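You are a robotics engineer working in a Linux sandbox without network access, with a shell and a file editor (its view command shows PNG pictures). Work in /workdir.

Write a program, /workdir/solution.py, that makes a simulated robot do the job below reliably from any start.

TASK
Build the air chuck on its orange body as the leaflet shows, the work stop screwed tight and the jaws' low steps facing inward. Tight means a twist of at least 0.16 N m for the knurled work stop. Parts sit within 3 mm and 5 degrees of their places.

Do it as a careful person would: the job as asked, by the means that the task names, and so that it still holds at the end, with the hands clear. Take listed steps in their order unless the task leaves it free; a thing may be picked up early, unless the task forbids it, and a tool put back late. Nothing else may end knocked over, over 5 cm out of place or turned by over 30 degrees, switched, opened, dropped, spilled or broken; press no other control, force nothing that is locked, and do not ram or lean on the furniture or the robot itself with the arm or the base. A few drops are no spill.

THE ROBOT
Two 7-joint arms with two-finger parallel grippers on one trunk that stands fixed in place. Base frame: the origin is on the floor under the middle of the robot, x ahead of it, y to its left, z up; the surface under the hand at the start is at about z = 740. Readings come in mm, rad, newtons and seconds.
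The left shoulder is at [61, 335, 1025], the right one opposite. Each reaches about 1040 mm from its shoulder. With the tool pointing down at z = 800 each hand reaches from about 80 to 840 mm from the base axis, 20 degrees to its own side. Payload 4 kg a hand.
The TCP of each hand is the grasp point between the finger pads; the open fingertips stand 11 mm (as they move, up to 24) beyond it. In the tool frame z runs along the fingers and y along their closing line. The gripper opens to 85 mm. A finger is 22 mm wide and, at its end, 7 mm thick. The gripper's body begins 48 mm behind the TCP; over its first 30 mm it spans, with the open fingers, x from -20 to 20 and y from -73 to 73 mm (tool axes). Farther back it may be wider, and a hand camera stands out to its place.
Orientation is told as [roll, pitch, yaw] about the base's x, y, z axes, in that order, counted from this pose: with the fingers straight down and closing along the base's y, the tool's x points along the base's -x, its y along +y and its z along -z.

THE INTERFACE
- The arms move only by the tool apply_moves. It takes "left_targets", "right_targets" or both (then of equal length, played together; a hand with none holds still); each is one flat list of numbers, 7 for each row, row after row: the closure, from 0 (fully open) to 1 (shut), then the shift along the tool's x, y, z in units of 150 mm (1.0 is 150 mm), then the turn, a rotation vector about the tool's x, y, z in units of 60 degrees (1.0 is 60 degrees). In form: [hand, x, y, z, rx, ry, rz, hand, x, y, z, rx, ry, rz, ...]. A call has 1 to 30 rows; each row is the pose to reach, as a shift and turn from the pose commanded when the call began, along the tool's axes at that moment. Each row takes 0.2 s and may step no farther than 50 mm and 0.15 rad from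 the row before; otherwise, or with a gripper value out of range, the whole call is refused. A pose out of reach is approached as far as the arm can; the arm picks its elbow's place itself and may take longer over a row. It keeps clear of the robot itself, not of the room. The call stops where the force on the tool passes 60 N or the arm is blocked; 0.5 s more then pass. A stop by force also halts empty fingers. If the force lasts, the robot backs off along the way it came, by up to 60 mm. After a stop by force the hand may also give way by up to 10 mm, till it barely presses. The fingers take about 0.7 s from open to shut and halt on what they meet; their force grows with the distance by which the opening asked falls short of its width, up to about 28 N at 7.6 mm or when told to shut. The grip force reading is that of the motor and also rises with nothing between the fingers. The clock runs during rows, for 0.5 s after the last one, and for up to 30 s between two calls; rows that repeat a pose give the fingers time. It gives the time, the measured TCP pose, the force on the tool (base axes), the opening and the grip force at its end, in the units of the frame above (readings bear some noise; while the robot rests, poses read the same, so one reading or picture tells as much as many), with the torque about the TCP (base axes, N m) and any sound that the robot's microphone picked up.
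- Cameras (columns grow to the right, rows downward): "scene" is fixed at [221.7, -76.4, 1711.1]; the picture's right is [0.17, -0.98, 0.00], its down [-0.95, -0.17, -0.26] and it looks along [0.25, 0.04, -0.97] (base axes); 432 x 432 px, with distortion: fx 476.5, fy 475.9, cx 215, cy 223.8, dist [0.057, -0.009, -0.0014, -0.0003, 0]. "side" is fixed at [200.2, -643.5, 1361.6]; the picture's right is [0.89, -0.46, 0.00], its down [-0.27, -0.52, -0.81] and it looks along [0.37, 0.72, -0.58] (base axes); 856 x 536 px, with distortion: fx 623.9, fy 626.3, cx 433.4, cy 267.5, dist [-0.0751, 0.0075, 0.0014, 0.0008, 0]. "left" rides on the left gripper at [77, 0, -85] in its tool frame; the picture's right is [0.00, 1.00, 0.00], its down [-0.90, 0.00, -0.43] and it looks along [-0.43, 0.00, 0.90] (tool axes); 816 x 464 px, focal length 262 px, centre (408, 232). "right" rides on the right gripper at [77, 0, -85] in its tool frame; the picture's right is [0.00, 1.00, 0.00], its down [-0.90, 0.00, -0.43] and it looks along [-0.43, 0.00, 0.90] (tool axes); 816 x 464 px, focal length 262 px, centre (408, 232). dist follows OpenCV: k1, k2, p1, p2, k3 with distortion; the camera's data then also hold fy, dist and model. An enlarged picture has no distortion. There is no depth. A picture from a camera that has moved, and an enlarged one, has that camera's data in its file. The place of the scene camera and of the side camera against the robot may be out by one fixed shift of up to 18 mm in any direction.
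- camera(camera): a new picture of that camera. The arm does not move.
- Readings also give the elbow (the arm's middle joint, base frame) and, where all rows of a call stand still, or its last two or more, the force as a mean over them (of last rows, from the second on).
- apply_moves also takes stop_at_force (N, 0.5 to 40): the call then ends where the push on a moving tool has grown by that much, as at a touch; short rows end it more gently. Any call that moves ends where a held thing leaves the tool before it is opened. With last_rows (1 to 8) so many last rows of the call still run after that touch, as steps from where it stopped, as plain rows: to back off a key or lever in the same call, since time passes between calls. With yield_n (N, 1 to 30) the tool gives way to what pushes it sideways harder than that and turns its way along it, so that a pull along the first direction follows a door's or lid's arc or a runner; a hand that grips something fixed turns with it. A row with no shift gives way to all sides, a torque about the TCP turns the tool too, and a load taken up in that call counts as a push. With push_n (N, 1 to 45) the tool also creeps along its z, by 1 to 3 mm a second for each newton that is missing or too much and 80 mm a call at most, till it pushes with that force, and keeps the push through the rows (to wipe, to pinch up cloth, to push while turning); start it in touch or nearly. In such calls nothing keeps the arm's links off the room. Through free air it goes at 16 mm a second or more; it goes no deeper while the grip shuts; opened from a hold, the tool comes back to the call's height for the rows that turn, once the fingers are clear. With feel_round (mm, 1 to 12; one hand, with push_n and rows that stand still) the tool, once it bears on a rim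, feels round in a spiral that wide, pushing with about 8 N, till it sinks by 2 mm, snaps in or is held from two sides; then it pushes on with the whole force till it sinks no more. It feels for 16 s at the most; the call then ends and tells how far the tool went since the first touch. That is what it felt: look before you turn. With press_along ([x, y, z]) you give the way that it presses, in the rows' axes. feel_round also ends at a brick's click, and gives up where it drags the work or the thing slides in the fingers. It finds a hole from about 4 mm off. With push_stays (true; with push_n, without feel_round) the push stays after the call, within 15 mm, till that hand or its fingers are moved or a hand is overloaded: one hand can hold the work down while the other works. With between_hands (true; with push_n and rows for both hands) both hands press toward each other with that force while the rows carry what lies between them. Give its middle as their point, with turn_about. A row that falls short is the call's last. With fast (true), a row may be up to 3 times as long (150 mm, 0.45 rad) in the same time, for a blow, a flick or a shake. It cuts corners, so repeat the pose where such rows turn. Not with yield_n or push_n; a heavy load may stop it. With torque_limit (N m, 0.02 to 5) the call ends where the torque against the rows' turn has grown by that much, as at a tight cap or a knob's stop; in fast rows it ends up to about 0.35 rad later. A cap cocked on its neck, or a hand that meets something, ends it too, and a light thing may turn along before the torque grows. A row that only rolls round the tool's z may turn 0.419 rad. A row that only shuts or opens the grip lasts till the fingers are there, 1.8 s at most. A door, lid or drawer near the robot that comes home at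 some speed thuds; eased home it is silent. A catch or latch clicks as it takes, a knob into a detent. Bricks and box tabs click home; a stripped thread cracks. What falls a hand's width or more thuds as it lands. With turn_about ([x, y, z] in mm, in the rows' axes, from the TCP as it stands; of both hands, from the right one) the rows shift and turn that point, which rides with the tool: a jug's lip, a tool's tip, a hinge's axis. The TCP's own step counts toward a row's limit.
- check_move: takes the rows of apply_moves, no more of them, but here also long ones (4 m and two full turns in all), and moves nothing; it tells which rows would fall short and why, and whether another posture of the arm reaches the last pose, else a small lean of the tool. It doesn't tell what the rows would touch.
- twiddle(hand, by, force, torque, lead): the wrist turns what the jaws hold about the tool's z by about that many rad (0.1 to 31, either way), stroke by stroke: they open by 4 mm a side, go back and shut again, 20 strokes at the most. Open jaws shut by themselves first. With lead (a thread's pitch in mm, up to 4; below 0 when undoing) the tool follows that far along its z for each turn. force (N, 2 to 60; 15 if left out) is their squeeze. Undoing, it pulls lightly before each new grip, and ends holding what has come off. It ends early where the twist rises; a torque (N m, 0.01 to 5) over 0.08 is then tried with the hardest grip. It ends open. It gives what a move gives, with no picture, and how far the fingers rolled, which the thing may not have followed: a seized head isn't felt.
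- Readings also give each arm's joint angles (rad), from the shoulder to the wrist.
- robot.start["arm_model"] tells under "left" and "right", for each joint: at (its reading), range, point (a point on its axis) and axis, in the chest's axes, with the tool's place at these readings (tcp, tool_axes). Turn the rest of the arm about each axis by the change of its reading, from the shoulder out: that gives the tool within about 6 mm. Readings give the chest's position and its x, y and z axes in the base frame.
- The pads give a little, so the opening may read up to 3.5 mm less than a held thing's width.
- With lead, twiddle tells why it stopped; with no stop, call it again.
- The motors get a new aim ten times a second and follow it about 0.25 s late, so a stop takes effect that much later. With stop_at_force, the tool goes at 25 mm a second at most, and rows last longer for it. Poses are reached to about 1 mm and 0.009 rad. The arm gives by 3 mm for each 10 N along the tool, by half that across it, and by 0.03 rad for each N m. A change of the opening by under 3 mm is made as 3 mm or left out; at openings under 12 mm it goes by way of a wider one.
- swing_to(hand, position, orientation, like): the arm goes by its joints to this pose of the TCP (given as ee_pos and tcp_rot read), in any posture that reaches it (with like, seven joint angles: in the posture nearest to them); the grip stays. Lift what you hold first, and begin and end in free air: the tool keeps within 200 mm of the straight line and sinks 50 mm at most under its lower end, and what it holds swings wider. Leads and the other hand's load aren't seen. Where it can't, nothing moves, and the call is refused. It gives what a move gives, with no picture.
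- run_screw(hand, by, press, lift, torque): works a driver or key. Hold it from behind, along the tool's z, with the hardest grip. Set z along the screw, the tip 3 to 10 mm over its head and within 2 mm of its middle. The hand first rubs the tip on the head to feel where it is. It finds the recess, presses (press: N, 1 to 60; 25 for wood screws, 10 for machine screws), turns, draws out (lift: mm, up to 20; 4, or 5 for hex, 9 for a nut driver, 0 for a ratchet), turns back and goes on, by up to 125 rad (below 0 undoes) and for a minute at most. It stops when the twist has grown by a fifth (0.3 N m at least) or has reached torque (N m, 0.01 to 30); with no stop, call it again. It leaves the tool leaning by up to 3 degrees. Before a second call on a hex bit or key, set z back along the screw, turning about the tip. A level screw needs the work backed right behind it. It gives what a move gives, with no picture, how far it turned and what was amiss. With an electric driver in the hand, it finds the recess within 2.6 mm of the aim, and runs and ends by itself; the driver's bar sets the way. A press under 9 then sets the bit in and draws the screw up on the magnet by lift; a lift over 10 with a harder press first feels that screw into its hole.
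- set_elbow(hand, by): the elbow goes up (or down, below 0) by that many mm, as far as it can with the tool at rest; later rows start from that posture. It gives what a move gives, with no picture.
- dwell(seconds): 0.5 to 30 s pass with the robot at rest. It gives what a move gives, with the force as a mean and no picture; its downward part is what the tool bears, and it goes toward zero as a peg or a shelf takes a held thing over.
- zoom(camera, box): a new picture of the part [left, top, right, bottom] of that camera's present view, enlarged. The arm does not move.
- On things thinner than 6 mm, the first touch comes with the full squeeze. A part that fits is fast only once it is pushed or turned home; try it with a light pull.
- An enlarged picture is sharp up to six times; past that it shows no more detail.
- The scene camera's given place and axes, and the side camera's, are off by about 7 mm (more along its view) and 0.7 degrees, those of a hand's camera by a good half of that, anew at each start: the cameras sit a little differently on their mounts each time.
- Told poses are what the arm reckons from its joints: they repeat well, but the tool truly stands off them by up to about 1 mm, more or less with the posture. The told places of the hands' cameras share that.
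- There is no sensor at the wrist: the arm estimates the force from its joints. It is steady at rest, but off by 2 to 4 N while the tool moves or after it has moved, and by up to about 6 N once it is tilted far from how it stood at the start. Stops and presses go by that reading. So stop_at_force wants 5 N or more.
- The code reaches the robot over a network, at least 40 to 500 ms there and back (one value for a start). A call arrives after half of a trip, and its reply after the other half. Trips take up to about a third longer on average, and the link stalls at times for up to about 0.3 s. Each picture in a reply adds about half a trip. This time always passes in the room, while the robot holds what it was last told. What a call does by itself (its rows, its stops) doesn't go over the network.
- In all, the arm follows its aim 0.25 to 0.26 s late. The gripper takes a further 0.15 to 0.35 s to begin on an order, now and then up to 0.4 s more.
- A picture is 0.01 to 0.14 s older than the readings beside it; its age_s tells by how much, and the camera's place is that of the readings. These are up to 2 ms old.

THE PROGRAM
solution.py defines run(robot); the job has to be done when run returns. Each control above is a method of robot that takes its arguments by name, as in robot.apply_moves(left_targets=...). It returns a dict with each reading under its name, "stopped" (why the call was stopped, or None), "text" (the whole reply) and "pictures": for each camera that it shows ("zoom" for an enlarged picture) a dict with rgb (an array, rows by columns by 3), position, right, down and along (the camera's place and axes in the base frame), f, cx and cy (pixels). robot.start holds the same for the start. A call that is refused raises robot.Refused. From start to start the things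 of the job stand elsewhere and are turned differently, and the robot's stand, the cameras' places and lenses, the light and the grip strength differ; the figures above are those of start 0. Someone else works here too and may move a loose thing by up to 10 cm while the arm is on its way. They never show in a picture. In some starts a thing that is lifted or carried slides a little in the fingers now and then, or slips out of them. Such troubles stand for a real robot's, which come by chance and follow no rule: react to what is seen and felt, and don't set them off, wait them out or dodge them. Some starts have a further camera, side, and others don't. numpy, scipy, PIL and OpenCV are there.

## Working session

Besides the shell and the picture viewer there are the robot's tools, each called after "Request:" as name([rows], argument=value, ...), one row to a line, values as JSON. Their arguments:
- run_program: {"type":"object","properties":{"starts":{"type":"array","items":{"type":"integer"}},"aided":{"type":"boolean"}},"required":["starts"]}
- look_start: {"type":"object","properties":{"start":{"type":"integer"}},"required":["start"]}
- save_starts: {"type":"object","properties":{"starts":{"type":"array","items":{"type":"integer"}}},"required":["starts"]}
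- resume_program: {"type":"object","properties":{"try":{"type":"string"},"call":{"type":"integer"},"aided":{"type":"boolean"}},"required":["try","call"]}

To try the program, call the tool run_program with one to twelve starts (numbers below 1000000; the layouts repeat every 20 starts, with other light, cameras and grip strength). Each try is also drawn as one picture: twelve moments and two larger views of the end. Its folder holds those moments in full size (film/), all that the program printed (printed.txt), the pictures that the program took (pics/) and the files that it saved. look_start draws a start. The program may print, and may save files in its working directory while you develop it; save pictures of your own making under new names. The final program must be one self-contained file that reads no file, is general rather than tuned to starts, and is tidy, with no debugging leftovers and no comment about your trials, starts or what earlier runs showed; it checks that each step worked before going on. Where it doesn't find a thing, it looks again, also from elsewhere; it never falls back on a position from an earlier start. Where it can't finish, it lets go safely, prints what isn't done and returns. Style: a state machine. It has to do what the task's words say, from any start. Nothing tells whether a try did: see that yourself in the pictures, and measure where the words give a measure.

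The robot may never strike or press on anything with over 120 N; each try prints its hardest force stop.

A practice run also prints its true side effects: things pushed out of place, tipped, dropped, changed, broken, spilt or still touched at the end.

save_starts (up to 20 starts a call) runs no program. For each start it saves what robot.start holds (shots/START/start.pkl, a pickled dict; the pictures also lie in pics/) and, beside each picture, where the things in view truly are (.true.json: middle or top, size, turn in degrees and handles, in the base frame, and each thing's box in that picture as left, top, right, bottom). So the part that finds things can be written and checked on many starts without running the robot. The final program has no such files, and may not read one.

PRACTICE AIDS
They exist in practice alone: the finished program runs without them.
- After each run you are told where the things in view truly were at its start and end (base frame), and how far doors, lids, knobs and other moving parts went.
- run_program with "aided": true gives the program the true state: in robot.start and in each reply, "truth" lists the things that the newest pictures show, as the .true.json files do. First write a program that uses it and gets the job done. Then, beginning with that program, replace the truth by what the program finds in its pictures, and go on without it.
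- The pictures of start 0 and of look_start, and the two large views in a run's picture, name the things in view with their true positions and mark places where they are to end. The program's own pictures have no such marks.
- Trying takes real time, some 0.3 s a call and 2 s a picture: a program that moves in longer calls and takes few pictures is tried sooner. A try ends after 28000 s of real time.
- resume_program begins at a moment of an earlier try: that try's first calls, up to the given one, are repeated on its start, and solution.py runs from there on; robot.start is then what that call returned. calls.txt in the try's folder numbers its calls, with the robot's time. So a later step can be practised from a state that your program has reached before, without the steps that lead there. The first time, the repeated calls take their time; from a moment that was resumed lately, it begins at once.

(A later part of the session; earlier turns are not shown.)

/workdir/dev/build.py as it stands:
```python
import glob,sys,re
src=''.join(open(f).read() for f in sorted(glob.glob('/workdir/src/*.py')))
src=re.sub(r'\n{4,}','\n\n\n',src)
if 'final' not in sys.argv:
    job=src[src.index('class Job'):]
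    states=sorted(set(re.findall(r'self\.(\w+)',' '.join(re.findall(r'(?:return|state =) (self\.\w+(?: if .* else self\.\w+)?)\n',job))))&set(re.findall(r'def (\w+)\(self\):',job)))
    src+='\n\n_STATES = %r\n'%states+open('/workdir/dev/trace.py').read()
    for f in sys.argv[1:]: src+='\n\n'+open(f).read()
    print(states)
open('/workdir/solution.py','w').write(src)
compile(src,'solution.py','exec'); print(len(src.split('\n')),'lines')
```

Request:
run_program(starts=[113,119,120,121,122,123,124,125,126,127,128,129])

```text
start 113: the program ran to its end; ended at 592 s after 234 calls; force stops 0; side effects: none; picture: runs/031_start113/film.png
truly, at the start (base frame, mm): chuck piston middle [414.0, 139.0, 759.0], turned -10.0 degrees; chuck cover middle [448.0, -4.0, 752.0], turned -76.0 degrees; master jaw middle [666.0, -125.0, 759.0], turned -52.0 degrees; stepped top jaw middle [588.0, -158.0, 760.0], turned -59.0 degrees; master jaw middle [725.0, -306.0, 759.0], turned -138.0 degrees; stepped top jaw middle [593.0, -235.0, 760.0], turned 8.0 degrees; master jaw middle [632.0, 118.0, 759.0], turned 81.0 degrees; stepped top jaw middle [705.0, -222.0, 760.0], turned 115.0 degrees; knurled work stop middle [590.0, 230.0, 747.0], turned 125.0 degrees; soft jaw pack middle [465.0, 422.0, 750.0], turned -4.0 degrees; brown sample mailer right inner wall middle [450.0, 521.0, 741.0], turned to 0.0 degrees (shut 90.0, open 0.0); brown sample mailer right wall top middle [450.0, 554.0, 741.0], turned to 0.0 degrees (shut 90.0, open 0.0)
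truly, at the end (base frame, mm): chuck piston middle [585.0, -20.0, 788.0], turned 2.0 degrees; chuck cover middle [585.0, -20.0, 798.0], turned -90.0 degrees; master jaw middle [623.0, -19.0, 789.0], turned 0.0 degrees; stepped top jaw middle [626.0, -19.0, 820.0], turned 0.0 degrees; master jaw middle [566.0, 13.0, 789.0], turned -60.0 degrees; stepped top jaw middle [565.0, -55.0, 820.0], turned -120.0 degrees; master jaw middle [566.0, -53.0, 789.0], turned 60.0 degrees; stepped top jaw middle [565.0, 16.0, 820.0], turned 120.0 degrees; knurled work stop middle [585.0, -20.0, 817.0], turned -36.0 degrees; soft jaw pack middle [465.0, 422.0, 750.0], turned -4.0 degrees; brown sample mailer right inner wall middle [450.0, 521.0, 741.0], turned to 0.0 degrees (shut 90.0, open 0.0); orange plug middle [445.0, -557.0, 748.0], turned 0.0 degrees; brown sample mailer right wall top middle [450.0, 554.0, 741.0], turned to 0.0 degrees (shut 90.0, open 0.0); green plug middle [493.0, -557.0, 748.0], turned 0.0 degrees; brown sample mailer right outer wall middle [450.0, 588.0, 741.0], turned to -0.0 degrees (shut 90.0, open 0.0); brown sample mailer right front ear middle [364.0, 597.0, 741.0], turned to -0.0 degrees (shut 90.0, open 0.0)
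truly, parts that move: brown sample mailer right inner wall turns from 90 (shut) to 0 (open) degrees: 0 at the start, 0 to 0 on the way, 0 at the end; brown sample mailer right wall top turns from 90 (shut) to 0 (open) degrees: 0 at the start, 0 to 0 on the way, 0 at the end; brown sample mailer right outer wall turns from 90 (shut) to 0 (open) degrees: -0 at the start, -0 to -0 on the way, -0 at the end; brown sample mailer right front ear turns from 90 (shut) to 0 (open) degrees: -0 at the start, -0 to -0 on the way, -0 at the end; brown sample mailer right back ear turns from 90 (shut) to 0 (open) degrees: 0 at the start, 0 to 0 on the way, 0 at the end
Setback in carry: the left arm stopped short: stopped in row 4 (left hand): the held thing left the tool; the commanded pose is now the measured one
The chuck is built: all parts are in their places and the work stop is tight.

start 119: the program ran to its end; ended at 628 s after 268 calls; force stops 0; side effects: none; picture: runs/031_start119/film.png
truly, at the start (base frame, mm): chuck piston middle [505.0, 11.0, 759.0], turned 18.0 degrees; chuck cover middle [656.0, 246.0, 752.0], turned -34.0 degrees; master jaw middle [651.0, -283.0, 759.0], turned 84.0 degrees; stepped top jaw middle [451.0, -133.0, 760.0], turned 105.0 degrees; master jaw middle [507.0, -182.0, 759.0], turned 101.0 degrees; stepped top jaw middle [730.0, -64.0, 760.0], turned -110.0 degrees; master jaw middle [765.0, -139.0, 759.0], turned -121.0 degrees; stepped top jaw middle [602.0, -80.0, 760.0], turned 40.0 degrees; knurled work stop middle [497.0, 246.0, 747.0], turned -91.0 degrees; orange plug middle [495.0, -507.0, 748.0], turned 0.0 degrees; green plug middle [543.0, -507.0, 748.0], turned 0.0 degrees; blue plug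 middle [591.0, -507.0, 748.0], turned 0.0 degrees
truly, at the end (base frame, mm): chuck piston middle [635.0, 30.0, 788.0], turned 18.0 degrees; chuck cover middle [636.0, 30.0, 798.0], turned -90.0 degrees; master jaw middle [616.0, 63.0, 789.0], turned 120.0 degrees; stepped top jaw middle [614.0, 66.0, 820.0], turned 120.0 degrees; master jaw middle [616.0, -2.0, 789.0], turned 60.0 degrees; stepped top jaw middle [677.0, 30.0, 820.0], turned 0.0 degrees; master jaw middle [673.0, 30.0, 789.0], turned 0.0 degrees; stepped top jaw middle [615.0, -5.0, 820.0], turned -120.0 degrees; knurled work stop middle [635.0, 30.0, 817.0], turned 110.0 degrees; soft jaw pack middle [515.0, 472.0, 750.0], turned -4.0 degrees; orange plug middle [495.0, -507.0, 748.0], turned 0.0 degrees; green plug middle [543.0, -507.0, 748.0], turned 0.0 degrees; brown sample mailer right inner wall middle [500.0, 571.0, 741.0], turned to 0.0 degrees (shut 90.0, open 0.0); blue plug middle [591.0, -507.0, 748.0], turned 0.0 degrees; brown sample mailer right wall top middle [500.0, 604.0, 741.0], turned to 0.0 degrees (shut 90.0, open 0.0); brown sample mailer right front ear middle [414.0, 647.0, 741.0], turned to -0.0 degrees (shut 90.0, open 0.0)
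truly, parts that move: brown sample mailer right inner wall turns from 90 (shut) to 0 (open) degrees: 0 at the start, 0 to 0 on the way, 0 at the end; brown sample mailer right wall top turns from 90 (shut) to 0 (open) degrees: 0 at the start, 0 to 0 on the way, 0 at the end; brown sample mailer right front ear turns from 90 (shut) to 0 (open) degrees: -0 at the start, -0 to -0 on the way, -0 at the end; brown sample mailer right outer wall turns from 90 (shut) to 0 (open) degrees: -0 at the start, -0 to -0 on the way, -0 at the end; brown sample mailer right back ear turns from 90 (shut) to 0 (open) degrees: 0 at the start, 0 to 0 on the way, 0 at the end
The chuck is built: all parts are in their places and the work stop is tight.

start 120: the program ran to its end; ended at 594 s after 224 calls; force stops 0; side effects: none; picture: runs/031_start120/film.png
truly, at the start (base frame, mm): chuck piston middle [417.0, -101.0, 759.0], turned -8.0 degrees; chuck cover middle [602.0, 246.0, 752.0], turned -31.0 degrees; master jaw middle [601.0, -169.0, 759.0], turned 72.0 degrees; stepped top jaw middle [522.0, -147.0, 760.0], turned -177.0 degrees; master jaw middle [396.0, -39.0, 759.0], turned 113.0 degrees; stepped top jaw middle [477.0, -244.0, 760.0], turned -156.0 degrees; master jaw middle [622.0, -58.0, 759.0], turned -107.0 degrees; stepped top jaw middle [525.0, -301.0, 760.0], turned -57.0 degrees; knurled work stop middle [378.0, 233.0, 747.0], turned -164.0 degrees; blue plug middle [491.0, -507.0, 748.0], turned 0.0 degrees; green plug middle [443.0, -507.0, 748.0], turned 0.0 degrees; orange plug middle [395.0, -507.0, 748.0], turned 0.0 degrees; soft jaw pack middle [415.0, 472.0, 750.0], turned -4.0 degrees; air chuck leaflet middle [808.0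, 37.0, 873.0], turned -89.0 degrees
truly, at the end (base frame, mm): chuck piston middle [535.0, 30.0, 788.0], turned -5.0 degrees; chuck cover middle [535.0, 30.0, 798.0], turned -90.0 degrees; master jaw middle [516.0, -3.0, 789.0], turned 60.0 degrees; stepped top jaw middle [514.0, -5.0, 820.0], turned -120.0 degrees; master jaw middle [516.0, 63.0, 789.0], turned 120.0 degrees; stepped top jaw middle [515.0, 66.0, 820.0], turned 120.0 degrees; master jaw middle [573.0, 30.0, 789.0], turned 180.0 degrees; stepped top jaw middle [576.0, 30.0, 820.0], turned 0.0 degrees; knurled work stop middle [535.0, 30.0, 817.0], turned 38.0 degrees; soft jaw pack middle [415.0, 472.0, 750.0], turned -4.0 degrees; orange plug middle [395.0, -507.0, 748.0], turned 0.0 degrees; green plug middle [443.0, -507.0, 748.0], turned 0.0 degrees; blue plug middle [491.0, -507.0, 748.0], turned 0.0 degrees; brown sample mailer right inner wall middle [400.0, 571.0, 741.0], turned to 0.0 degrees (shut 90.0, open 0.0); brown sample mailer right wall top middle [400.0, 604.0, 741.0], turned to 0.0 degrees (shut 90.0, open 0.0); brown sample mailer right outer wall middle [400.0, 638.0, 741.0], turned to -0.0 degrees (shut 90.0, open 0.0)
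truly, parts that move: brown sample mailer right inner wall turns from 90 (shut) to 0 (open) degrees: 0 at the start, 0 to 0 on the way, 0 at the end; brown sample mailer right wall top turns from 90 (shut) to 0 (open) degrees: 0 at the start, 0 to 0 on the way, 0 at the end; brown sample mailer right outer wall turns from 90 (shut) to 0 (open) degrees: -0 at the start, -0 to -0 on the way, -0 at the end; brown sample mailer right front ear turns from 90 (shut) to 0 (open) degrees: -0 at the start, -0 to -0 on the way, -0 at the end; brown sample mailer right back ear turns from 90 (shut) to 0 (open) degrees: 0 at the start, 0 to 0 on the way, 0 at the end; brown sample mailer right lid wing turns from 90 (shut) to 0 (open) degrees: 0 at the start, 0 to 0 on the way, 0 at the end
The chuck is built: all parts are in their places and the work stop is tight.

start 121: the program ran to its end; ended at 695 s after 248 calls; force stops 0; side effects: none; picture: runs/031_start121/film.png
truly, at the start (base frame, mm): chuck piston middle [412.0, 97.0, 759.0], turned 13.0 degrees; chuck cover middle [473.0, 228.0, 752.0], turned 17.0 degrees; master jaw middle [412.0, 11.0, 759.0], turned 65.0 degrees; stepped top jaw middle [357.0, 49.0, 760.0], turned -35.0 degrees; master jaw middle [534.0, -249.0, 759.0], turned 98.0 degrees; stepped top jaw middle [411.0, -96.0, 760.0], turned -131.0 degrees; master jaw middle [656.0, 127.0, 759.0], turned 38.0 degrees; stepped top jaw middle [487.0, -128.0, 760.0], turned 161.0 degrees; knurled work stop middle [362.0, 234.0, 747.0], turned 84.0 degrees; soft jaw pack middle [415.0, 472.0, 750.0], turned -4.0 degrees; air chuck leaflet middle [813.0, 41.0, 873.0], turned -91.0 degrees
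truly, at the end (base frame, mm): chuck piston middle [535.0, 30.0, 788.0], turned 12.0 degrees; chuck cover middle [535.0, 30.0, 798.0], turned 30.0 degrees; master jaw middle [516.0, -3.0, 789.0], turned 60.0 degrees; stepped top jaw middle [576.0, 30.0, 820.0], turned 0.0 degrees; master jaw middle [516.0, 63.0, 789.0], turned 120.0 degrees; stepped top jaw middle [515.0, -6.0, 820.0], turned -120.0 degrees; master jaw middle [573.0, 30.0, 789.0], turned 0.0 degrees; stepped top jaw middle [514.0, 66.0, 820.0], turned 120.0 degrees; knurled work stop middle [535.0, 30.0, 817.0], turned -74.0 degrees; soft jaw pack middle [415.0, 472.0, 750.0], turned -4.0 degrees; orange plug middle [395.0, -507.0, 748.0], turned 0.0 degrees; green plug middle [443.0, -507.0, 748.0], turned 0.0 degrees; blue plug middle [491.0, -507.0, 748.0], turned 0.0 degrees; brown sample mailer right inner wall middle [400.0, 571.0, 741.0], turned to 0.0 degrees (shut 90.0, open 0.0); brown sample mailer right wall top middle [400.0, 604.0, 741.0], turned to 0.0 degrees (shut 90.0, open 0.0); brown sample mailer right outer wall middle [400.0, 638.0, 741.0], turned to -0.0 degrees (shut 90.0, open 0.0)
truly, parts that move: brown sample mailer right inner wall turns from 90 (shut) to 0 (open) degrees: 0 at the start, 0 to 0 on the way, 0 at the end; brown sample mailer right wall top turns from 90 (shut) to 0 (open) degrees: 0 at the start, 0 to 0 on the way, 0 at the end; brown sample mailer right outer wall turns from 90 (shut) to 0 (open) degrees: -0 at the start, -0 to -0 on the way, -0 at the end; brown sample mailer right front ear turns from 90 (shut) to 0 (open) degrees: -0 at the start, -0 to -0 on the way, -0 at the end; brown sample mailer right back ear turns from 90 (shut) to 0 (open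) degrees: 0 at the start, 0 to 0 on the way, 0 at the end; brown sample mailer right lid wing turns from 90 (shut) to 0 (open) degrees: 0 at the start, 0 to 0 on the way, 0 at the end
Setback in pick: the master jaw is no longer where it was
The chuck is built: all parts are in their places and the work stop is tight.

start 122: the program ran to its end; ended at 603 s after 245 calls; force stops 0; side effects: none; picture: runs/031_start122/film.png
truly, at the start (base frame, mm): chuck piston middle [435.0, 238.0, 759.0], turned -9.0 degrees; chuck cover middle [626.0, 219.0, 752.0], turned 154.0 degrees; master jaw middle [506.0, -120.0, 759.0], turned -96.0 degrees; stepped top jaw middle [545.0, -185.0, 760.0], turned 161.0 degrees; master jaw middle [491.0, -71.0, 759.0], turned 157.0 degrees; stepped top jaw middle [589.0, -347.0, 760.0], turned 8.0 degrees; master jaw middle [469.0, 30.0, 759.0], turned -53.0 degrees; stepped top jaw middle [700.0, -61.0, 760.0], turned -164.0 degrees; knurled work stop middle [431.0, 86.0, 747.0], turned 97.0 degrees; soft jaw pack middle [465.0, 422.0, 750.0], turned -4.0 degrees; brown sample mailer right inner wall middle [450.0, 521.0, 741.0], turned to 0.0 degrees (shut 90.0, open 0.0)
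truly, at the end (base frame, mm): chuck piston middle [585.0, -20.0, 788.0], turned -38.0 degrees; chuck cover middle [585.0, -20.0, 798.0], turned 150.0 degrees; master jaw middle [566.0, -53.0, 789.0], turned -120.0 degrees; stepped top jaw middle [565.0, -55.0, 820.0], turned -120.0 degrees; master jaw middle [623.0, -20.0, 789.0], turned -180.0 degrees; stepped top jaw middle [626.0, -20.0, 820.0], turned 0.0 degrees; master jaw middle [566.0, 13.0, 789.0], turned -60.0 degrees; stepped top jaw middle [565.0, 15.0, 820.0], turned 120.0 degrees; knurled work stop middle [585.0, -20.0, 817.0], turned -43.0 degrees; soft jaw pack middle [465.0, 422.0, 750.0], turned -4.0 degrees; brown sample mailer right inner wall middle [450.0, 521.0, 741.0], turned to 0.0 degrees (shut 90.0, open 0.0); orange plug middle [445.0, -558.0, 748.0], turned 0.0 degrees; brown sample mailer right wall top middle [450.0, 554.0, 741.0], turned to 0.0 degrees (shut 90.0, open 0.0); green plug middle [493.0, -558.0, 748.0], turned 0.0 degrees; brown sample mailer right outer wall middle [450.0, 588.0, 741.0], turned to -0.0 degrees (shut 90.0, open 0.0); blue plug middle [541.0, -558.0, 748.0], turned 0.0 degrees
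truly, parts that move: brown sample mailer right inner wall turns from 90 (shut) to 0 (open) degrees: 0 at the start, 0 to 0 on the way, 0 at the end; brown sample mailer right wall top turns from 90 (shut) to 0 (open) degrees: 0 at the start, 0 to 0 on the way, 0 at the end; brown sample mailer right outer wall turns from 90 (shut) to 0 (open) degrees: -0 at the start, -0 to -0 on the way, -0 at the end; brown sample mailer right front ear turns from 90 (shut) to 0 (open) degrees: -0 at the start, -0 to -0 on the way, -0 at the end; brown sample mailer right back ear turns from 90 (shut) to 0 (open) degrees: 0 at the start, 0 to 0 on the way, 0 at the end; brown sample mailer right lid wing turns from 90 (shut) to 0 (open) degrees: 0 at the start, 0 to 0 on the way, 0 at the end
Setback in pick: the master jaw is no longer where it was
The chuck is built: all parts are in their places and the work stop is tight.

start 123: the program ran to its end; ended at 567 s after 232 calls; force stops 0; side effects: none; picture: runs/031_start123/film.png
truly, at the start (base frame, mm): chuck piston middle [594.0, 118.0, 759.0], turned -41.0 degrees; chuck cover middle [578.0, 261.0, 752.0], turned -179.0 degrees; master jaw middle [527.0, -219.0, 759.0], turned -157.0 degrees; stepped top jaw middle [583.0, -77.0, 760.0], turned 24.0 degrees; master jaw middle [434.0, -334.0, 759.0], turned -26.0 degrees; stepped top jaw middle [520.0, -123.0, 760.0], turned -53.0 degrees; master jaw middle [416.0, -116.0, 759.0], turned 98.0 degrees; stepped top jaw middle [397.0, -30.0, 760.0], turned 155.0 degrees; knurled work stop middle [431.0, 252.0, 747.0], turned -61.0 degrees; blue plug middle [491.0, -507.0, 748.0], turned 0.0 degrees; green plug middle [443.0, -507.0, 748.0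], turned 0.0 degrees; orange plug middle [395.0, -507.0, 748.0], turned 0.0 degrees; air chuck leaflet middle [760.0, 101.0, 873.0], turned -88.0 degrees
truly, at the end (base frame, mm): chuck piston middle [535.0, 30.0, 788.0], turned -41.0 degrees; chuck cover middle [535.0, 30.0, 798.0], turned 150.0 degrees; master jaw middle [516.0, -3.0, 789.0], turned -120.0 degrees; stepped top jaw middle [576.0, 30.0, 820.0], turned 0.0 degrees; master jaw middle [573.0, 30.0, 789.0], turned 0.0 degrees; stepped top jaw middle [514.0, -5.0, 820.0], turned -120.0 degrees; master jaw middle [516.0, 63.0, 789.0], turned 120.0 degrees; stepped top jaw middle [515.0, 66.0, 820.0], turned 120.0 degrees; knurled work stop middle [535.0, 30.0, 817.0], turned 140.0 degrees; soft jaw pack middle [415.0, 472.0, 750.0], turned -4.0 degrees; orange plug middle [395.0, -507.0, 748.0], turned 0.0 degrees; green plug middle [443.0, -507.0, 748.0], turned 0.0 degrees; blue plug middle [491.0, -507.0, 748.0], turned 0.0 degrees; brown sample mailer right inner wall middle [400.0, 571.0, 741.0], turned to 0.0 degrees (shut 90.0, open 0.0); brown sample mailer right wall top middle [400.0, 604.0, 741.0], turned to 0.0 degrees (shut 90.0, open 0.0); brown sample mailer right outer wall middle [400.0, 638.0, 741.0], turned to -0.0 degrees (shut 90.0, open 0.0)
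truly, parts that move: brown sample mailer right inner wall turns from 90 (shut) to 0 (open) degrees: 0 at the start, 0 to 0 on the way, 0 at the end; brown sample mailer right wall top turns from 90 (shut) to 0 (open) degrees: 0 at the start, 0 to 0 on the way, 0 at the end; brown sample mailer right outer wall turns from 90 (shut) to 0 (open) degrees: -0 at the start, -0 to -0 on the way, -0 at the end; brown sample mailer right front ear turns from 90 (shut) to 0 (open) degrees: -0 at the start, -0 to -0 on the way, -0 at the end; brown sample mailer right back ear turns from 90 (shut) to 0 (open) degrees: 0 at the start, 0 to 0 on the way, 0 at the end
The chuck is built: all parts are in their places and the work stop is tight.

start 124: the program ran to its end; ended at 864 s after 323 calls; force stops 0; side effects: none; picture: runs/031_start124/film.png
truly, at the start (base frame, mm): chuck piston middle [513.0, -138.0, 759.0], turned 179.0 degrees; chuck cover middle [425.0, 200.0, 752.0], turned -88.0 degrees; master jaw middle [531.0, -189.0, 759.0], turned -74.0 degrees; stepped top jaw middle [452.0, -90.0, 760.0], turned 53.0 degrees; master jaw middle [591.0, -77.0, 759.0], turned -22.0 degrees; stepped top jaw middle [355.0, 24.0, 760.0], turned 33.0 degrees; master jaw middle [309.0, -195.0, 759.0], turned -133.0 degrees; stepped top jaw middle [571.0, -297.0, 760.0], turned 89.0 degrees; knurled work stop middle [560.0, 149.0, 747.0], turned 96.0 degrees; air chuck leaflet middle [749.0, 40.0, 873.0], turned -86.0 degrees; soft jaw pack middle [365.0, 472.0, 750.0], turned -4.0 degrees
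truly, at the end (base frame, mm): chuck piston middle [485.0, 30.0, 788.0], turned -180.0 degrees; chuck cover middle [485.0, 31.0, 798.0], turned -90.0 degrees; master jaw middle [466.0, 63.0, 789.0], turned -60.0 degrees; stepped top jaw middle [527.0, 30.0, 820.0], turned 0.0 degrees; master jaw middle [523.0, 30.0, 789.0], turned 0.0 degrees; stepped top jaw middle [465.0, 66.0, 820.0], turned 120.0 degrees; master jaw middle [466.0, -3.0, 789.0], turned -120.0 degrees; stepped top jaw middle [465.0, -5.0, 820.0], turned -120.0 degrees; knurled work stop middle [485.0, 30.0, 817.0], turned -64.0 degrees; soft jaw pack middle [365.0, 472.0, 750.0], turned -4.0 degrees; green plug middle [393.0, -507.0, 748.0], turned 0.0 degrees; blue plug middle [441.0, -507.0, 748.0], turned 0.0 degrees; orange plug middle [345.0, -507.0, 748.0], turned 0.0 degrees; brown sample mailer right inner wall middle [350.0, 571.0, 741.0], turned to 0.0 degrees (shut 90.0, open 0.0); brown sample mailer right wall top middle [350.0, 604.0, 741.0], turned to 0.0 degrees (shut 90.0, open 0.0); brown sample mailer right outer wall middle [350.0, 638.0, 741.0], turned to -0.0 degrees (shut 90.0, open 0.0)
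truly, parts that move: brown sample mailer right inner wall turns from 90 (shut) to 0 (open) degrees: 0 at the start, 0 to 0 on the way, 0 at the end; brown sample mailer right wall top turns from 90 (shut) to 0 (open) degrees: 0 at the start, 0 to 0 on the way, 0 at the end; brown sample mailer right outer wall turns from 90 (shut) to 0 (open) degrees: -0 at the start, -0 to -0 on the way, -0 at the end; brown sample mailer right back ear turns from 90 (shut) to 0 (open) degrees: 0 at the start, 0 to 0 on the way, 0 at the end; brown sample mailer right front ear turns from 90 (shut) to 0 (open) degrees: -0 at the start, -0 to -0 on the way, -0 at the end; brown sample mailer right lid wing turns from 90 (shut) to 0 (open) degrees: 0 at the start, 0 to 0 on the way, 0 at the end
Setback in carry: the right arm stopped short: stopped in row 6 (right hand): the held thing left the tool; the commanded pose is now the measured one
Setback in carry: the right arm stopped short: stopped in row 5 (right hand): the held thing left the tool; the commanded pose is now the measured one
The chuck is built: all parts are in their places and the work stop is tight.

start 125: the program ran to its end; ended at 657 s after 257 calls; force stops 0; side effects: none; picture: runs/031_start125/film.png
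truly, at the start (base frame, mm): chuck piston middle [534.0, 118.0, 759.0], turned 116.0 degrees; chuck cover middle [643.0, 46.0, 752.0], turned 88.0 degrees; master jaw middle [605.0, -222.0, 759.0], turned -121.0 degrees; stepped top jaw middle [564.0, -280.0, 760.0], turned -64.0 degrees; master jaw middle [408.0, -73.0, 759.0], turned 160.0 degrees; stepped top jaw middle [518.0, -434.0, 760.0], turned 56.0 degrees; master jaw middle [543.0, -345.0, 759.0], turned -49.0 degrees; stepped top jaw middle [450.0, -263.0, 760.0], turned 7.0 degrees; knurled work stop middle [508.0, -196.0, 747.0], turned -110.0 degrees; green plug middle [493.0, -657.0, 748.0], turned 0.0 degrees; blue plug middle [541.0, -657.0, 748.0], turned 0.0 degrees; orange plug middle [445.0, -657.0, 748.0], turned 0.0 degrees; air chuck leaflet middle [843.0, -41.0, 873.0], turned -86.0 degrees; soft jaw pack middle [465.0, 322.0, 750.0], turned -4.0 degrees
truly, at the end (base frame, mm): chuck piston middle [586.0, -120.0, 788.0], turned 86.0 degrees; chuck cover middle [585.0, -120.0, 798.0], turned 30.0 degrees; master jaw middle [566.0, -153.0, 789.0], turned -120.0 degrees; stepped top jaw middle [565.0, -155.0, 820.0], turned -120.0 degrees; master jaw middle [566.0, -87.0, 789.0], turned 120.0 degrees; stepped top jaw middle [565.0, -85.0, 820.0], turned 120.0 degrees; master jaw middle [623.0, -120.0, 789.0], turned 0.0 degrees; stepped top jaw middle [626.0, -120.0, 820.0], turned 0.0 degrees; knurled work stop middle [585.0, -120.0, 817.0], turned 120.0 degrees; brown sample mailer right inner wall middle [450.0, 421.0, 741.0], turned to 0.0 degrees (shut 90.0, open 0.0); brown sample mailer right wall top middle [450.0, 454.0, 741.0], turned to 0.0 degrees (shut 90.0, open 0.0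); soft jaw pack middle [465.0, 322.0, 750.0], turned -4.0 degrees; brown sample mailer right outer wall middle [450.0, 488.0, 741.0], turned to -0.0 degrees (shut 90.0, open 0.0); brown sample mailer right front ear middle [364.0, 497.0, 741.0], turned to -0.0 degrees (shut 90.0, open 0.0); brown sample mailer right back ear middle [535.0, 497.0, 741.0], turned to 0.0 degrees (shut 90.0, open 0.0); brown sample mailer front wall middle [363.0, 617.0, 741.0], turned to 0.0 degrees (shut 90.0, open 0.0)
truly, parts that move: brown sample mailer right inner wall turns from 90 (shut) to 0 (open) degrees: 0 at the start, 0 to 0 on the way, 0 at the end; brown sample mailer right wall top turns from 90 (shut) to 0 (open) degrees: 0 at the start, 0 to 0 on the way, 0 at the end; brown sample mailer right outer wall turns from 90 (shut) to 0 (open) degrees: -0 at the start, -0 to -0 on the way, -0 at the end; brown sample mailer right front ear turns from 90 (shut) to 0 (open) degrees: -0 at the start, -0 to -0 on the way, -0 at the end; brown sample mailer right back ear turns from 90 (shut) to 0 (open) degrees: 0 at the start, 0 to 0 on the way, 0 at the end; brown sample mailer front wall turns from 90 (shut) to 0 (open) degrees: 0 at the start, 0 to 0 on the way, 0 at the end
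Setback in carry: the right arm stopped short: stopped in row 5 (right hand): the held thing left the tool; the commanded pose is now the measured one
The chuck is built: all parts are in their places and the work stop is tight.

start 126: the program ran to its end; ended at 527 s after 216 calls; force stops 0; side effects: none; picture: runs/031_start126/film.png
truly, at the start (base frame, mm): chuck piston middle [441.0, 141.0, 759.0], turned -16.0 degrees; chuck cover middle [565.0, 134.0, 752.0], turned 82.0 degrees; master jaw middle [525.0, 36.0, 759.0], turned -174.0 degrees; stepped top jaw middle [402.0, 79.0, 760.0], turned -105.0 degrees; master jaw middle [505.0, -430.0, 759.0], turned 145.0 degrees; stepped top jaw middle [697.0, -241.0, 760.0], turned -52.0 degrees; master jaw middle [701.0, -71.0, 759.0], turned 14.0 degrees; stepped top jaw middle [661.0, 17.0, 760.0], turned 134.0 degrees; knurled work stop middle [517.0, -176.0, 747.0], turned 147.0 degrees; soft jaw pack middle [465.0, 372.0, 750.0], turned -4.0 degrees; brown sample mailer right inner wall middle [450.0, 471.0, 741.0], turned to 0.0 degrees (shut 90.0, open 0.0); orange plug middle [445.0, -607.0, 748.0], turned 0.0 degrees; green plug middle [493.0, -607.0, 748.0], turned 0.0 degrees; blue plug middle [541.0, -607.0, 748.0], turned 0.0 degrees
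truly, at the end (base frame, mm): chuck piston middle [585.0, -70.0, 788.0], turned -45.0 degrees; chuck cover middle [585.0, -69.0, 798.0], turned 30.0 degrees; master jaw middle [623.0, -69.0, 789.0], turned -180.0 degrees; stepped top jaw middle [565.0, -105.0, 820.0], turned -120.0 degrees; master jaw middle [566.0, -103.0, 789.0], turned -120.0 degrees; stepped top jaw middle [625.0, -70.0, 820.0], turned 0.0 degrees; master jaw middle [566.0, -37.0, 789.0], turned -60.0 degrees; stepped top jaw middle [564.0, -34.0, 820.0], turned 120.0 degrees; knurled work stop middle [585.0, -70.0, 817.0], turned 20.0 degrees; soft jaw pack middle [465.0, 372.0, 750.0], turned -4.0 degrees; brown sample mailer right inner wall middle [450.0, 471.0, 741.0], turned to 0.0 degrees (shut 90.0, open 0.0); brown sample mailer right wall top middle [450.0, 504.0, 741.0], turned to 0.0 degrees (shut 90.0, open 0.0); brown sample mailer right outer wall middle [450.0, 538.0, 741.0], turned to -0.0 degrees (shut 90.0, open 0.0); brown sample mailer right front ear middle [364.0, 547.0, 741.0], turned to -0.0 degrees (shut 90.0, open 0.0); brown sample mailer right back ear middle [535.0, 547.0, 741.0], turned to 0.0 degrees (shut 90.0, open 0.0); orange plug middle [445.0, -607.0, 748.0], turned 0.0 degrees
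truly, parts that move: brown sample mailer right inner wall turns from 90 (shut) to 0 (open) degrees: 0 at the start, 0 to 0 on the way, 0 at the end; brown sample mailer right wall top turns from 90 (shut) to 0 (open) degrees: 0 at the start, 0 to 0 on the way, 0 at the end; brown sample mailer right outer wall turns from 90 (shut) to 0 (open) degrees: -0 at the start, -0 to -0 on the way, -0 at the end; brown sample mailer right front ear turns from 90 (shut) to 0 (open) degrees: -0 at the start, -0 to -0 on the way, -0 at the end; brown sample mailer right back ear turns from 90 (shut) to 0 (open) degrees: 0 at the start, 0 to 0 on the way, 0 at the end; brown sample mailer front wall turns from 90 (shut) to 0 (open) degrees: 0 at the start, 0 to 0 on the way, 0 at the end
The chuck is built: all parts are in their places and the work stop is tight.

start 127: the program ran to its end; ended at 548 s after 219 calls; force stops 0; side effects: none; picture: runs/031_start127/film.png
truly, at the start (base frame, mm): chuck piston middle [470.0, 311.0, 759.0], turned -66.0 degrees; chuck cover middle [502.0, 187.0, 752.0], turned 107.0 degrees; master jaw middle [450.0, -282.0, 759.0], turned 154.0 degrees; stepped top jaw middle [548.0, -95.0, 760.0], turned 117.0 degrees; master jaw middle [474.0, -113.0, 759.0], turned 174.0 degrees; stepped top jaw middle [537.0, -270.0, 760.0], turned 62.0 degrees; master jaw middle [391.0, -149.0, 759.0], turned -48.0 degrees; stepped top jaw middle [389.0, 99.0, 760.0], turned 168.0 degrees; knurled work stop middle [375.0, 313.0, 747.0], turned -37.0 degrees
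truly, at the end (base frame, mm): chuck piston middle [535.0, 30.0, 788.0], turned -95.0 degrees; chuck cover middle [535.0, 30.0, 798.0], turned 150.0 degrees; master jaw middle [516.0, -3.0, 789.0], turned -120.0 degrees; stepped top jaw middle [514.0, 66.0, 820.0], turned 120.0 degrees; master jaw middle [573.0, 30.0, 789.0], turned -180.0 degrees; stepped top jaw middle [577.0, 30.0, 820.0], turned 0.0 degrees; master jaw middle [516.0, 63.0, 789.0], turned -60.0 degrees; stepped top jaw middle [515.0, -6.0, 820.0], turned -120.0 degrees; knurled work stop middle [535.0, 30.0, 817.0], turned 165.0 degrees; soft jaw pack middle [415.0, 472.0, 750.0], turned -4.0 degrees; orange plug middle [395.0, -508.0, 748.0], turned 0.0 degrees; green plug middle [443.0, -508.0, 748.0], turned 0.0 degrees; blue plug middle [491.0, -508.0, 748.0], turned 0.0 degrees; brown sample mailer right inner wall middle [400.0, 571.0, 741.0], turned to 0.0 degrees (shut 90.0, open 0.0); brown sample mailer right wall top middle [400.0, 604.0, 741.0], turned to 0.0 degrees (shut 90.0, open 0.0); brown sample mailer right outer wall middle [400.0, 638.0, 741.0], turned to -0.0 degrees (shut 90.0, open 0.0)
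truly, parts that move: brown sample mailer right inner wall turns from 90 (shut) to 0 (open) degrees: 0 at the start, 0 to 0 on the way, 0 at the end; brown sample mailer right wall top turns from 90 (shut) to 0 (open) degrees: 0 at the start, 0 to 0 on the way, 0 at the end; brown sample mailer right outer wall turns from 90 (shut) to 0 (open) degrees: -0 at the start, -0 to -0 on the way, -0 at the end; brown sample mailer right front ear turns from 90 (shut) to 0 (open) degrees: -0 at the start, -0 to -0 on the way, -0 at the end; brown sample mailer right back ear turns from 90 (shut) to 0 (open) degrees: 0 at the start, 0 to 0 on the way, 0 at the end
The chuck is built: all parts are in their places and the work stop is tight.

start 128: the program ran to its end; ended at 508 s after 220 calls; force stops 0; side effects: none; picture: runs/031_start128/film.png
truly, at the start (base frame, mm): chuck piston middle [322.0, 330.0, 759.0], turned -122.0 degrees; chuck cover middle [462.0, 236.0, 752.0], turned 179.0 degrees; master jaw middle [494.0, -115.0, 759.0], turned 48.0 degrees; stepped top jaw middle [527.0, -49.0, 760.0], turned 71.0 degrees; master jaw middle [299.0, -236.0, 759.0], turned 142.0 degrees; stepped top jaw middle [403.0, -119.0, 760.0], turned 127.0 degrees; master jaw middle [583.0, 200.0, 759.0], turned -148.0 degrees; stepped top jaw middle [618.0, 73.0, 760.0], turned 75.0 degrees; knurled work stop middle [562.0, 315.0, 747.0], turned 134.0 degrees; soft jaw pack middle [365.0, 522.0, 750.0], turned -4.0 degrees; air chuck leaflet middle [767.0, 155.0, 873.0], turned -89.0 degrees
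truly, at the end (base frame, mm): chuck piston middle [485.0, 80.0, 788.0], turned -151.0 degrees; chuck cover middle [485.0, 80.0, 798.0], turned 150.0 degrees; master jaw middle [466.0, 47.0, 789.0], turned 60.0 degrees; stepped top jaw middle [464.0, 115.0, 820.0], turned 120.0 degrees; master jaw middle [466.0, 113.0, 789.0], turned 120.0 degrees; stepped top jaw middle [465.0, 44.0, 820.0], turned -120.0 degrees; master jaw middle [523.0, 80.0, 789.0], turned 180.0 degrees; stepped top jaw middle [527.0, 80.0, 820.0], turned 0.0 degrees; knurled work stop middle [485.0, 80.0, 817.0], turned -25.0 degrees; green plug middle [393.0, -458.0, 748.0], turned 0.0 degrees; blue plug middle [441.0, -458.0, 748.0], turned 0.0 degrees; orange plug middle [345.0, -458.0, 748.0], turned 0.0 degrees; soft jaw pack middle [365.0, 522.0, 750.0], turned -4.0 degrees; brown sample mailer right inner wall middle [350.0, 621.0, 741.0], turned to 0.0 degrees (shut 90.0, open 0.0); brown sample mailer right wall top middle [350.0, 654.0, 741.0], turned to 0.0 degrees (shut 90.0, open 0.0); brown sample mailer right outer wall middle [350.0, 688.0, 741.0], turned to -0.0 degrees (shut 90.0, open 0.0)
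truly, parts that move: brown sample mailer right inner wall turns from 90 (shut) to 0 (open) degrees: 0 at the start, 0 to 0 on the way, 0 at the end; brown sample mailer right wall top turns from 90 (shut) to 0 (open) degrees: 0 at the start, 0 to 0 on the way, 0 at the end; brown sample mailer right outer wall turns from 90 (shut) to 0 (open) degrees: -0 at the start, -0 to -0 on the way, -0 at the end; brown sample mailer right back ear turns from 90 (shut) to 0 (open) degrees: 0 at the start, 0 to 0 on the way, 0 at the end; brown sample mailer right front ear turns from 90 (shut) to 0 (open) degrees: -0 at the start, -0 to -0 on the way, -0 at the end; brown sample mailer right lid wing turns from 90 (shut) to 0 (open) degrees: 0 at the start, 0 to 0 on the way, 0 at the end
The chuck is built: all parts are in their places and the work stop is tight.

start 129: the program ran to its end; ended at 536 s after 237 calls; force stops 0; side effects: none; picture: runs/031_start129/film.png
truly, at the start (base frame, mm): chuck piston middle [398.0, -126.0, 759.0], turned -173.0 degrees; chuck cover middle [574.0, 103.0, 752.0], turned 127.0 degrees; master jaw middle [684.0, -222.0, 759.0], turned 97.0 degrees; stepped top jaw middle [374.0, -304.0, 760.0], turned 23.0 degrees; master jaw middle [653.0, -123.0, 759.0], turned -162.0 degrees; stepped top jaw middle [662.0, -49.0, 760.0], turned 52.0 degrees; master jaw middle [457.0, -390.0, 759.0], turned -172.0 degrees; stepped top jaw middle [526.0, -365.0, 760.0], turned -59.0 degrees; knurled work stop middle [392.0, 144.0, 747.0], turned -46.0 degrees; blue plug middle [491.0, -607.0, 748.0], turned 0.0 degrees; green plug middle [443.0, -607.0, 748.0], turned 0.0 degrees; orange plug middle [395.0, -607.0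, 748.0], turned 0.0 degrees; soft jaw pack middle [415.0, 372.0, 750.0], turned -4.0 degrees
truly, at the end (base frame, mm): chuck piston middle [535.0, -70.0, 788.0], turned -172.0 degrees; chuck cover middle [535.0, -70.0, 798.0], turned 150.0 degrees; master jaw middle [516.0, -37.0, 789.0], turned 120.0 degrees; stepped top jaw middle [515.0, -34.0, 820.0], turned 120.0 degrees; master jaw middle [573.0, -70.0, 789.0], turned 180.0 degrees; stepped top jaw middle [576.0, -69.0, 820.0], turned 0.0 degrees; master jaw middle [516.0, -103.0, 789.0], turned -120.0 degrees; stepped top jaw middle [515.0, -105.0, 820.0], turned -120.0 degrees; knurled work stop middle [535.0, -70.0, 817.0], turned 155.0 degrees; soft jaw pack middle [415.0, 372.0, 750.0], turned -4.0 degrees; brown sample mailer right inner wall middle [400.0, 471.0, 741.0], turned to 0.0 degrees (shut 90.0, open 0.0); brown sample mailer right wall top middle [400.0, 504.0, 741.0], turned to 0.0 degrees (shut 90.0, open 0.0); brown sample mailer right outer wall middle [400.0, 538.0, 741.0], turned to -0.0 degrees (shut 90.0, open 0.0); brown sample mailer right front ear middle [314.0, 547.0, 741.0], turned to -0.0 degrees (shut 90.0, open 0.0); brown sample mailer right back ear middle [485.0, 547.0, 741.0], turned to 0.0 degrees (shut 90.0, open 0.0); orange plug middle [395.0, -607.0, 748.0], turned 0.0 degrees
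truly, parts that move: brown sample mailer right inner wall turns from 90 (shut) to 0 (open) degrees: 0 at the start, 0 to 0 on the way, 0 at the end; brown sample mailer right wall top turns from 90 (shut) to 0 (open) degrees: 0 at the start, 0 to 0 on the way, 0 at the end; brown sample mailer right outer wall turns from 90 (shut) to 0 (open) degrees: -0 at the start, -0 to -0 on the way, -0 at the end; brown sample mailer right front ear turns from 90 (shut) to 0 (open) degrees: -0 at the start, -0 to -0 on the way, -0 at the end; brown sample mailer right back ear turns from 90 (shut) to 0 (open) degrees: 0 at the start, 0 to 0 on the way, 0 at the end; brown sample mailer right lid wing turns from 90 (shut) to 0 (open) degrees: 0 at the start, 0 to 0 on the way, 0 at the end
The chuck is built: all parts are in their places and the work stop is tight.
```

```bash
cd /workdir; python3 dev/s.py 031 | cut -c1-230
```

```text
031_start113 OK cpu 56 gaps -0.6..0.1 miss 0.7 ['pick#18 piston 0.30', 'pick#30 master jaw 0.32', 'pick#34 master jaw 0.49', 'pick#42 work stop 0.23', 'pick#58 top jaw 0.46']
  !! Setback in carry: the left arm stopped short: stopped in row 4 (left hand): the held thing left the tool; the commanded pose is now the measured on [left piston 0]
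    tw ['fingers rolled: 13.09', 'strokes: 5']
    tw ['fingers rolled: 14.137', 'strokes: 6']
    tw ['fingers rolled: 6.213', 'strokes: 4', 'stopped: the twist at the wrist rose to the torque asked for']
    right top jaw 1 hold True shift [-0.7 0.05 2.61] turn [-0.06 -1.15 -0.58]
031_start119 OK cpu 79 gaps -0.4..0.4 miss 0.8 []
    pick right master jaw None cost 2.0 margin 6.0 w 14 slants 15 15
    tw ['fingers rolled: 15.01', 'strokes: 6']
    tw ['fingers rolled: 12.915', 'strokes: 5']
    tw ['fingers rolled: 5.812', 'strokes: 5', 'stopped: the twist at the wrist rose to the torque asked for']
    pick right top jaw None cost 1.3 margin 6.0 w 18 slants 7 8
031_start120 OK cpu 26 gaps -0.7..0.4 miss 0.6 []
    tw ['fingers rolled: 13.614', 'strokes: 5']
    tw ['fingers rolled: 13.963', 'strokes: 5']
    tw ['fingers rolled: 6.161', 'strokes: 5', 'stopped: the twist at the wrist rose to the torque asked for']
031_start121 OK cpu 60 gaps -0.6..1.2 miss 0.6 ['pick#35 master jaw 0.01', 'pick#35 master jaw 0.06']
    right master jaw 2 hold True shift [0.01 0.01 2.86] turn [ 0.03 0.4 -0.11]
  !! Setback in pick: the master jaw is no longer where it was [left master jaw 0]
    left cover 0 hold True shift [-0.42 -0.03 3.82] turn [0.03 0.18 0.36]
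    tw ['fingers rolled: 16.755', 'strokes: 6']
    tw ['fingers rolled: 16.755', 'strokes: 6']
    tw ['fingers rolled: 0.035', 'strokes: 2', 'stopped: the twist at the wrist rose to the torque asked for']
    right top jaw 1 hold True shift [-0.37 0.01 1.67] turn [ 0.02 -0.94 -0.15]
031_start122 OK cpu 58 gaps -0.5..0.3 miss 0.6 ['pick#23 master jaw 0.02', 'pick#23 master jaw 0.10']
  !! Setback in pick: the master jaw is no longer where it was [right master jaw 0]
    pick right work stop 0 cost 4.8 margin 6.0 w 32 slants 1 0
    tw ['fingers rolled: 15.708', 'strokes: 6']
    tw ['fingers rolled: 17.977', 'strokes: 6']
    tw ['fingers rolled: 0.035', 'strokes: 2', 'stopped: the twist at the wrist rose to the torque asked for']
031_start123 OK cpu 32 gaps -0.7..0.0 miss 0.7 ['pick#21 piston 0.22', 'pick#25 master jaw 0.33', 'pick#29 master jaw 0.54', 'pick#33 master jaw 0.22', 'pick#41 work stop 0.13', 'pick#53 top jaw 0.35', 'inspect#61 work stop 0.69']
    tw ['fingers rolled: 14.312', 'strokes: 6']
    tw ['fingers rolled: 14.137', 'strokes: 6']
    tw ['fingers rolled: 5.061', 'strokes: 4', 'stopped: the twist at the wrist rose to the torque asked for']
031_start124 OK cpu 152 gaps -0.5..0.0 miss 0.4 ['pick#57 top jaw 0.38']
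    tw ['fingers rolled: 13.614', 'strokes: 5']
    tw ['fingers rolled: 15.708', 'strokes: 6']
    tw ['fingers rolled: 3.491', 'strokes: 3', 'stopped: the twist at the wrist rose to the torque asked for']
    left top jaw 0 hold True shift [0.33 0.07 3.97] turn [-0.09 1.9 -0.33]
  !! Setback in carry: the right arm stopped short: stopped in row 6 (right hand): the held thing left the tool; the commanded pose is now the measured  [right top jaw 2]
    pick left top jaw None cost 3.6 margin 6.0 w 18 slants 45 45
  !! Setback in carry: the right arm stopped short: stopped in row 5 (right hand): the held thing left the tool; the commanded pose is now the measured  [right top jaw 2]
    pick right top jaw None cost 4.7 margin 6.0 w 18 slants 50 15
    pick right top jaw None cost 3.9 margin 6.0 w 18 slants 38 52
031_start125 OK cpu 87 gaps -0.4..0.0 miss 0.7 []
  !! Setback in carry: the right arm stopped short: stopped in row 5 (right hand): the held thing left the tool; the commanded pose is now the measured  [right master jaw 2]
    pick right master jaw None cost 4.3 margin 6.0 w 24 slants 37 52
    tw ['fingers rolled: 15.533', 'strokes: 6']
    tw ['fingers rolled: 17.977', 'strokes: 6']
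    tw ['fingers rolled: 0.017', 'strokes: 2', 'stopped: the twist at the wrist rose to the torque asked for']
031_start126 OK cpu 25 gaps -0.7..0.0 miss 0.7 ['pick#19 piston 0.38']
    pick right piston 0 cost 5.2 margin 6.0 w 20 slants 1 0
    tw ['fingers rolled: 17.977', 'strokes: 6']
    tw ['fingers rolled: 15.516', 'strokes: 7', 'stopped: the twist at the wrist rose to the torque asked for']
031_start127 OK cpu 27 gaps -0.8..0.4 miss 0.7 ['pick#18 piston 0.16', 'pick#38 work stop 0.19', 'pick#50 top jaw 0.39']
    tw ['fingers rolled: 15.882', 'strokes: 6']
    tw ['fingers rolled: 13.265', 'strokes: 5']
    tw ['fingers rolled: 4.363', 'strokes: 4', 'stopped: the twist at the wrist rose to the torque asked for']
031_start128 OK cpu 28 gaps -0.5..0.1 miss 0.6 ['pick#19 piston 0.27', 'pick#23 master jaw 0.43', 'pick#35 cover 0.32', 'pick#39 work stop 0.15']
    tw ['fingers rolled: 15.708', 'strokes: 6']
    tw ['fingers rolled: 15.708', 'strokes: 6']
    tw ['fingers rolled: 2.129', 'strokes: 3', 'stopped: the twist at the wrist rose to the torque asked for']
031_start129 OK cpu 34 gaps -0.6..0.1 miss 0.7 ['pick#39 master jaw 0.58']
    tw ['fingers rolled: 14.486', 'strokes: 6']
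    tw ['fingers rolled: 14.312', 'strokes: 6']
    tw ['fingers rolled: 4.747', 'strokes: 4', 'stopped: the twist at the wrist rose to the torque asked for']
```

```bash
cd /workdir; python3 dev/build.py final; awk 'length>120' solution.py; python3 -m pyflakes solution.py 2>&1 | head; grep -n -i -E "open\(|pickle|trial|debug|start [0-9]|truth|sleep" solution.py; cp solution.py tmp/final1.py; md5sum solution.py
```

```text
1629 lines
python3.13: No module named pyflakes
5dcfe5538646e8e4fed921fc84b342e0  solution.py
```

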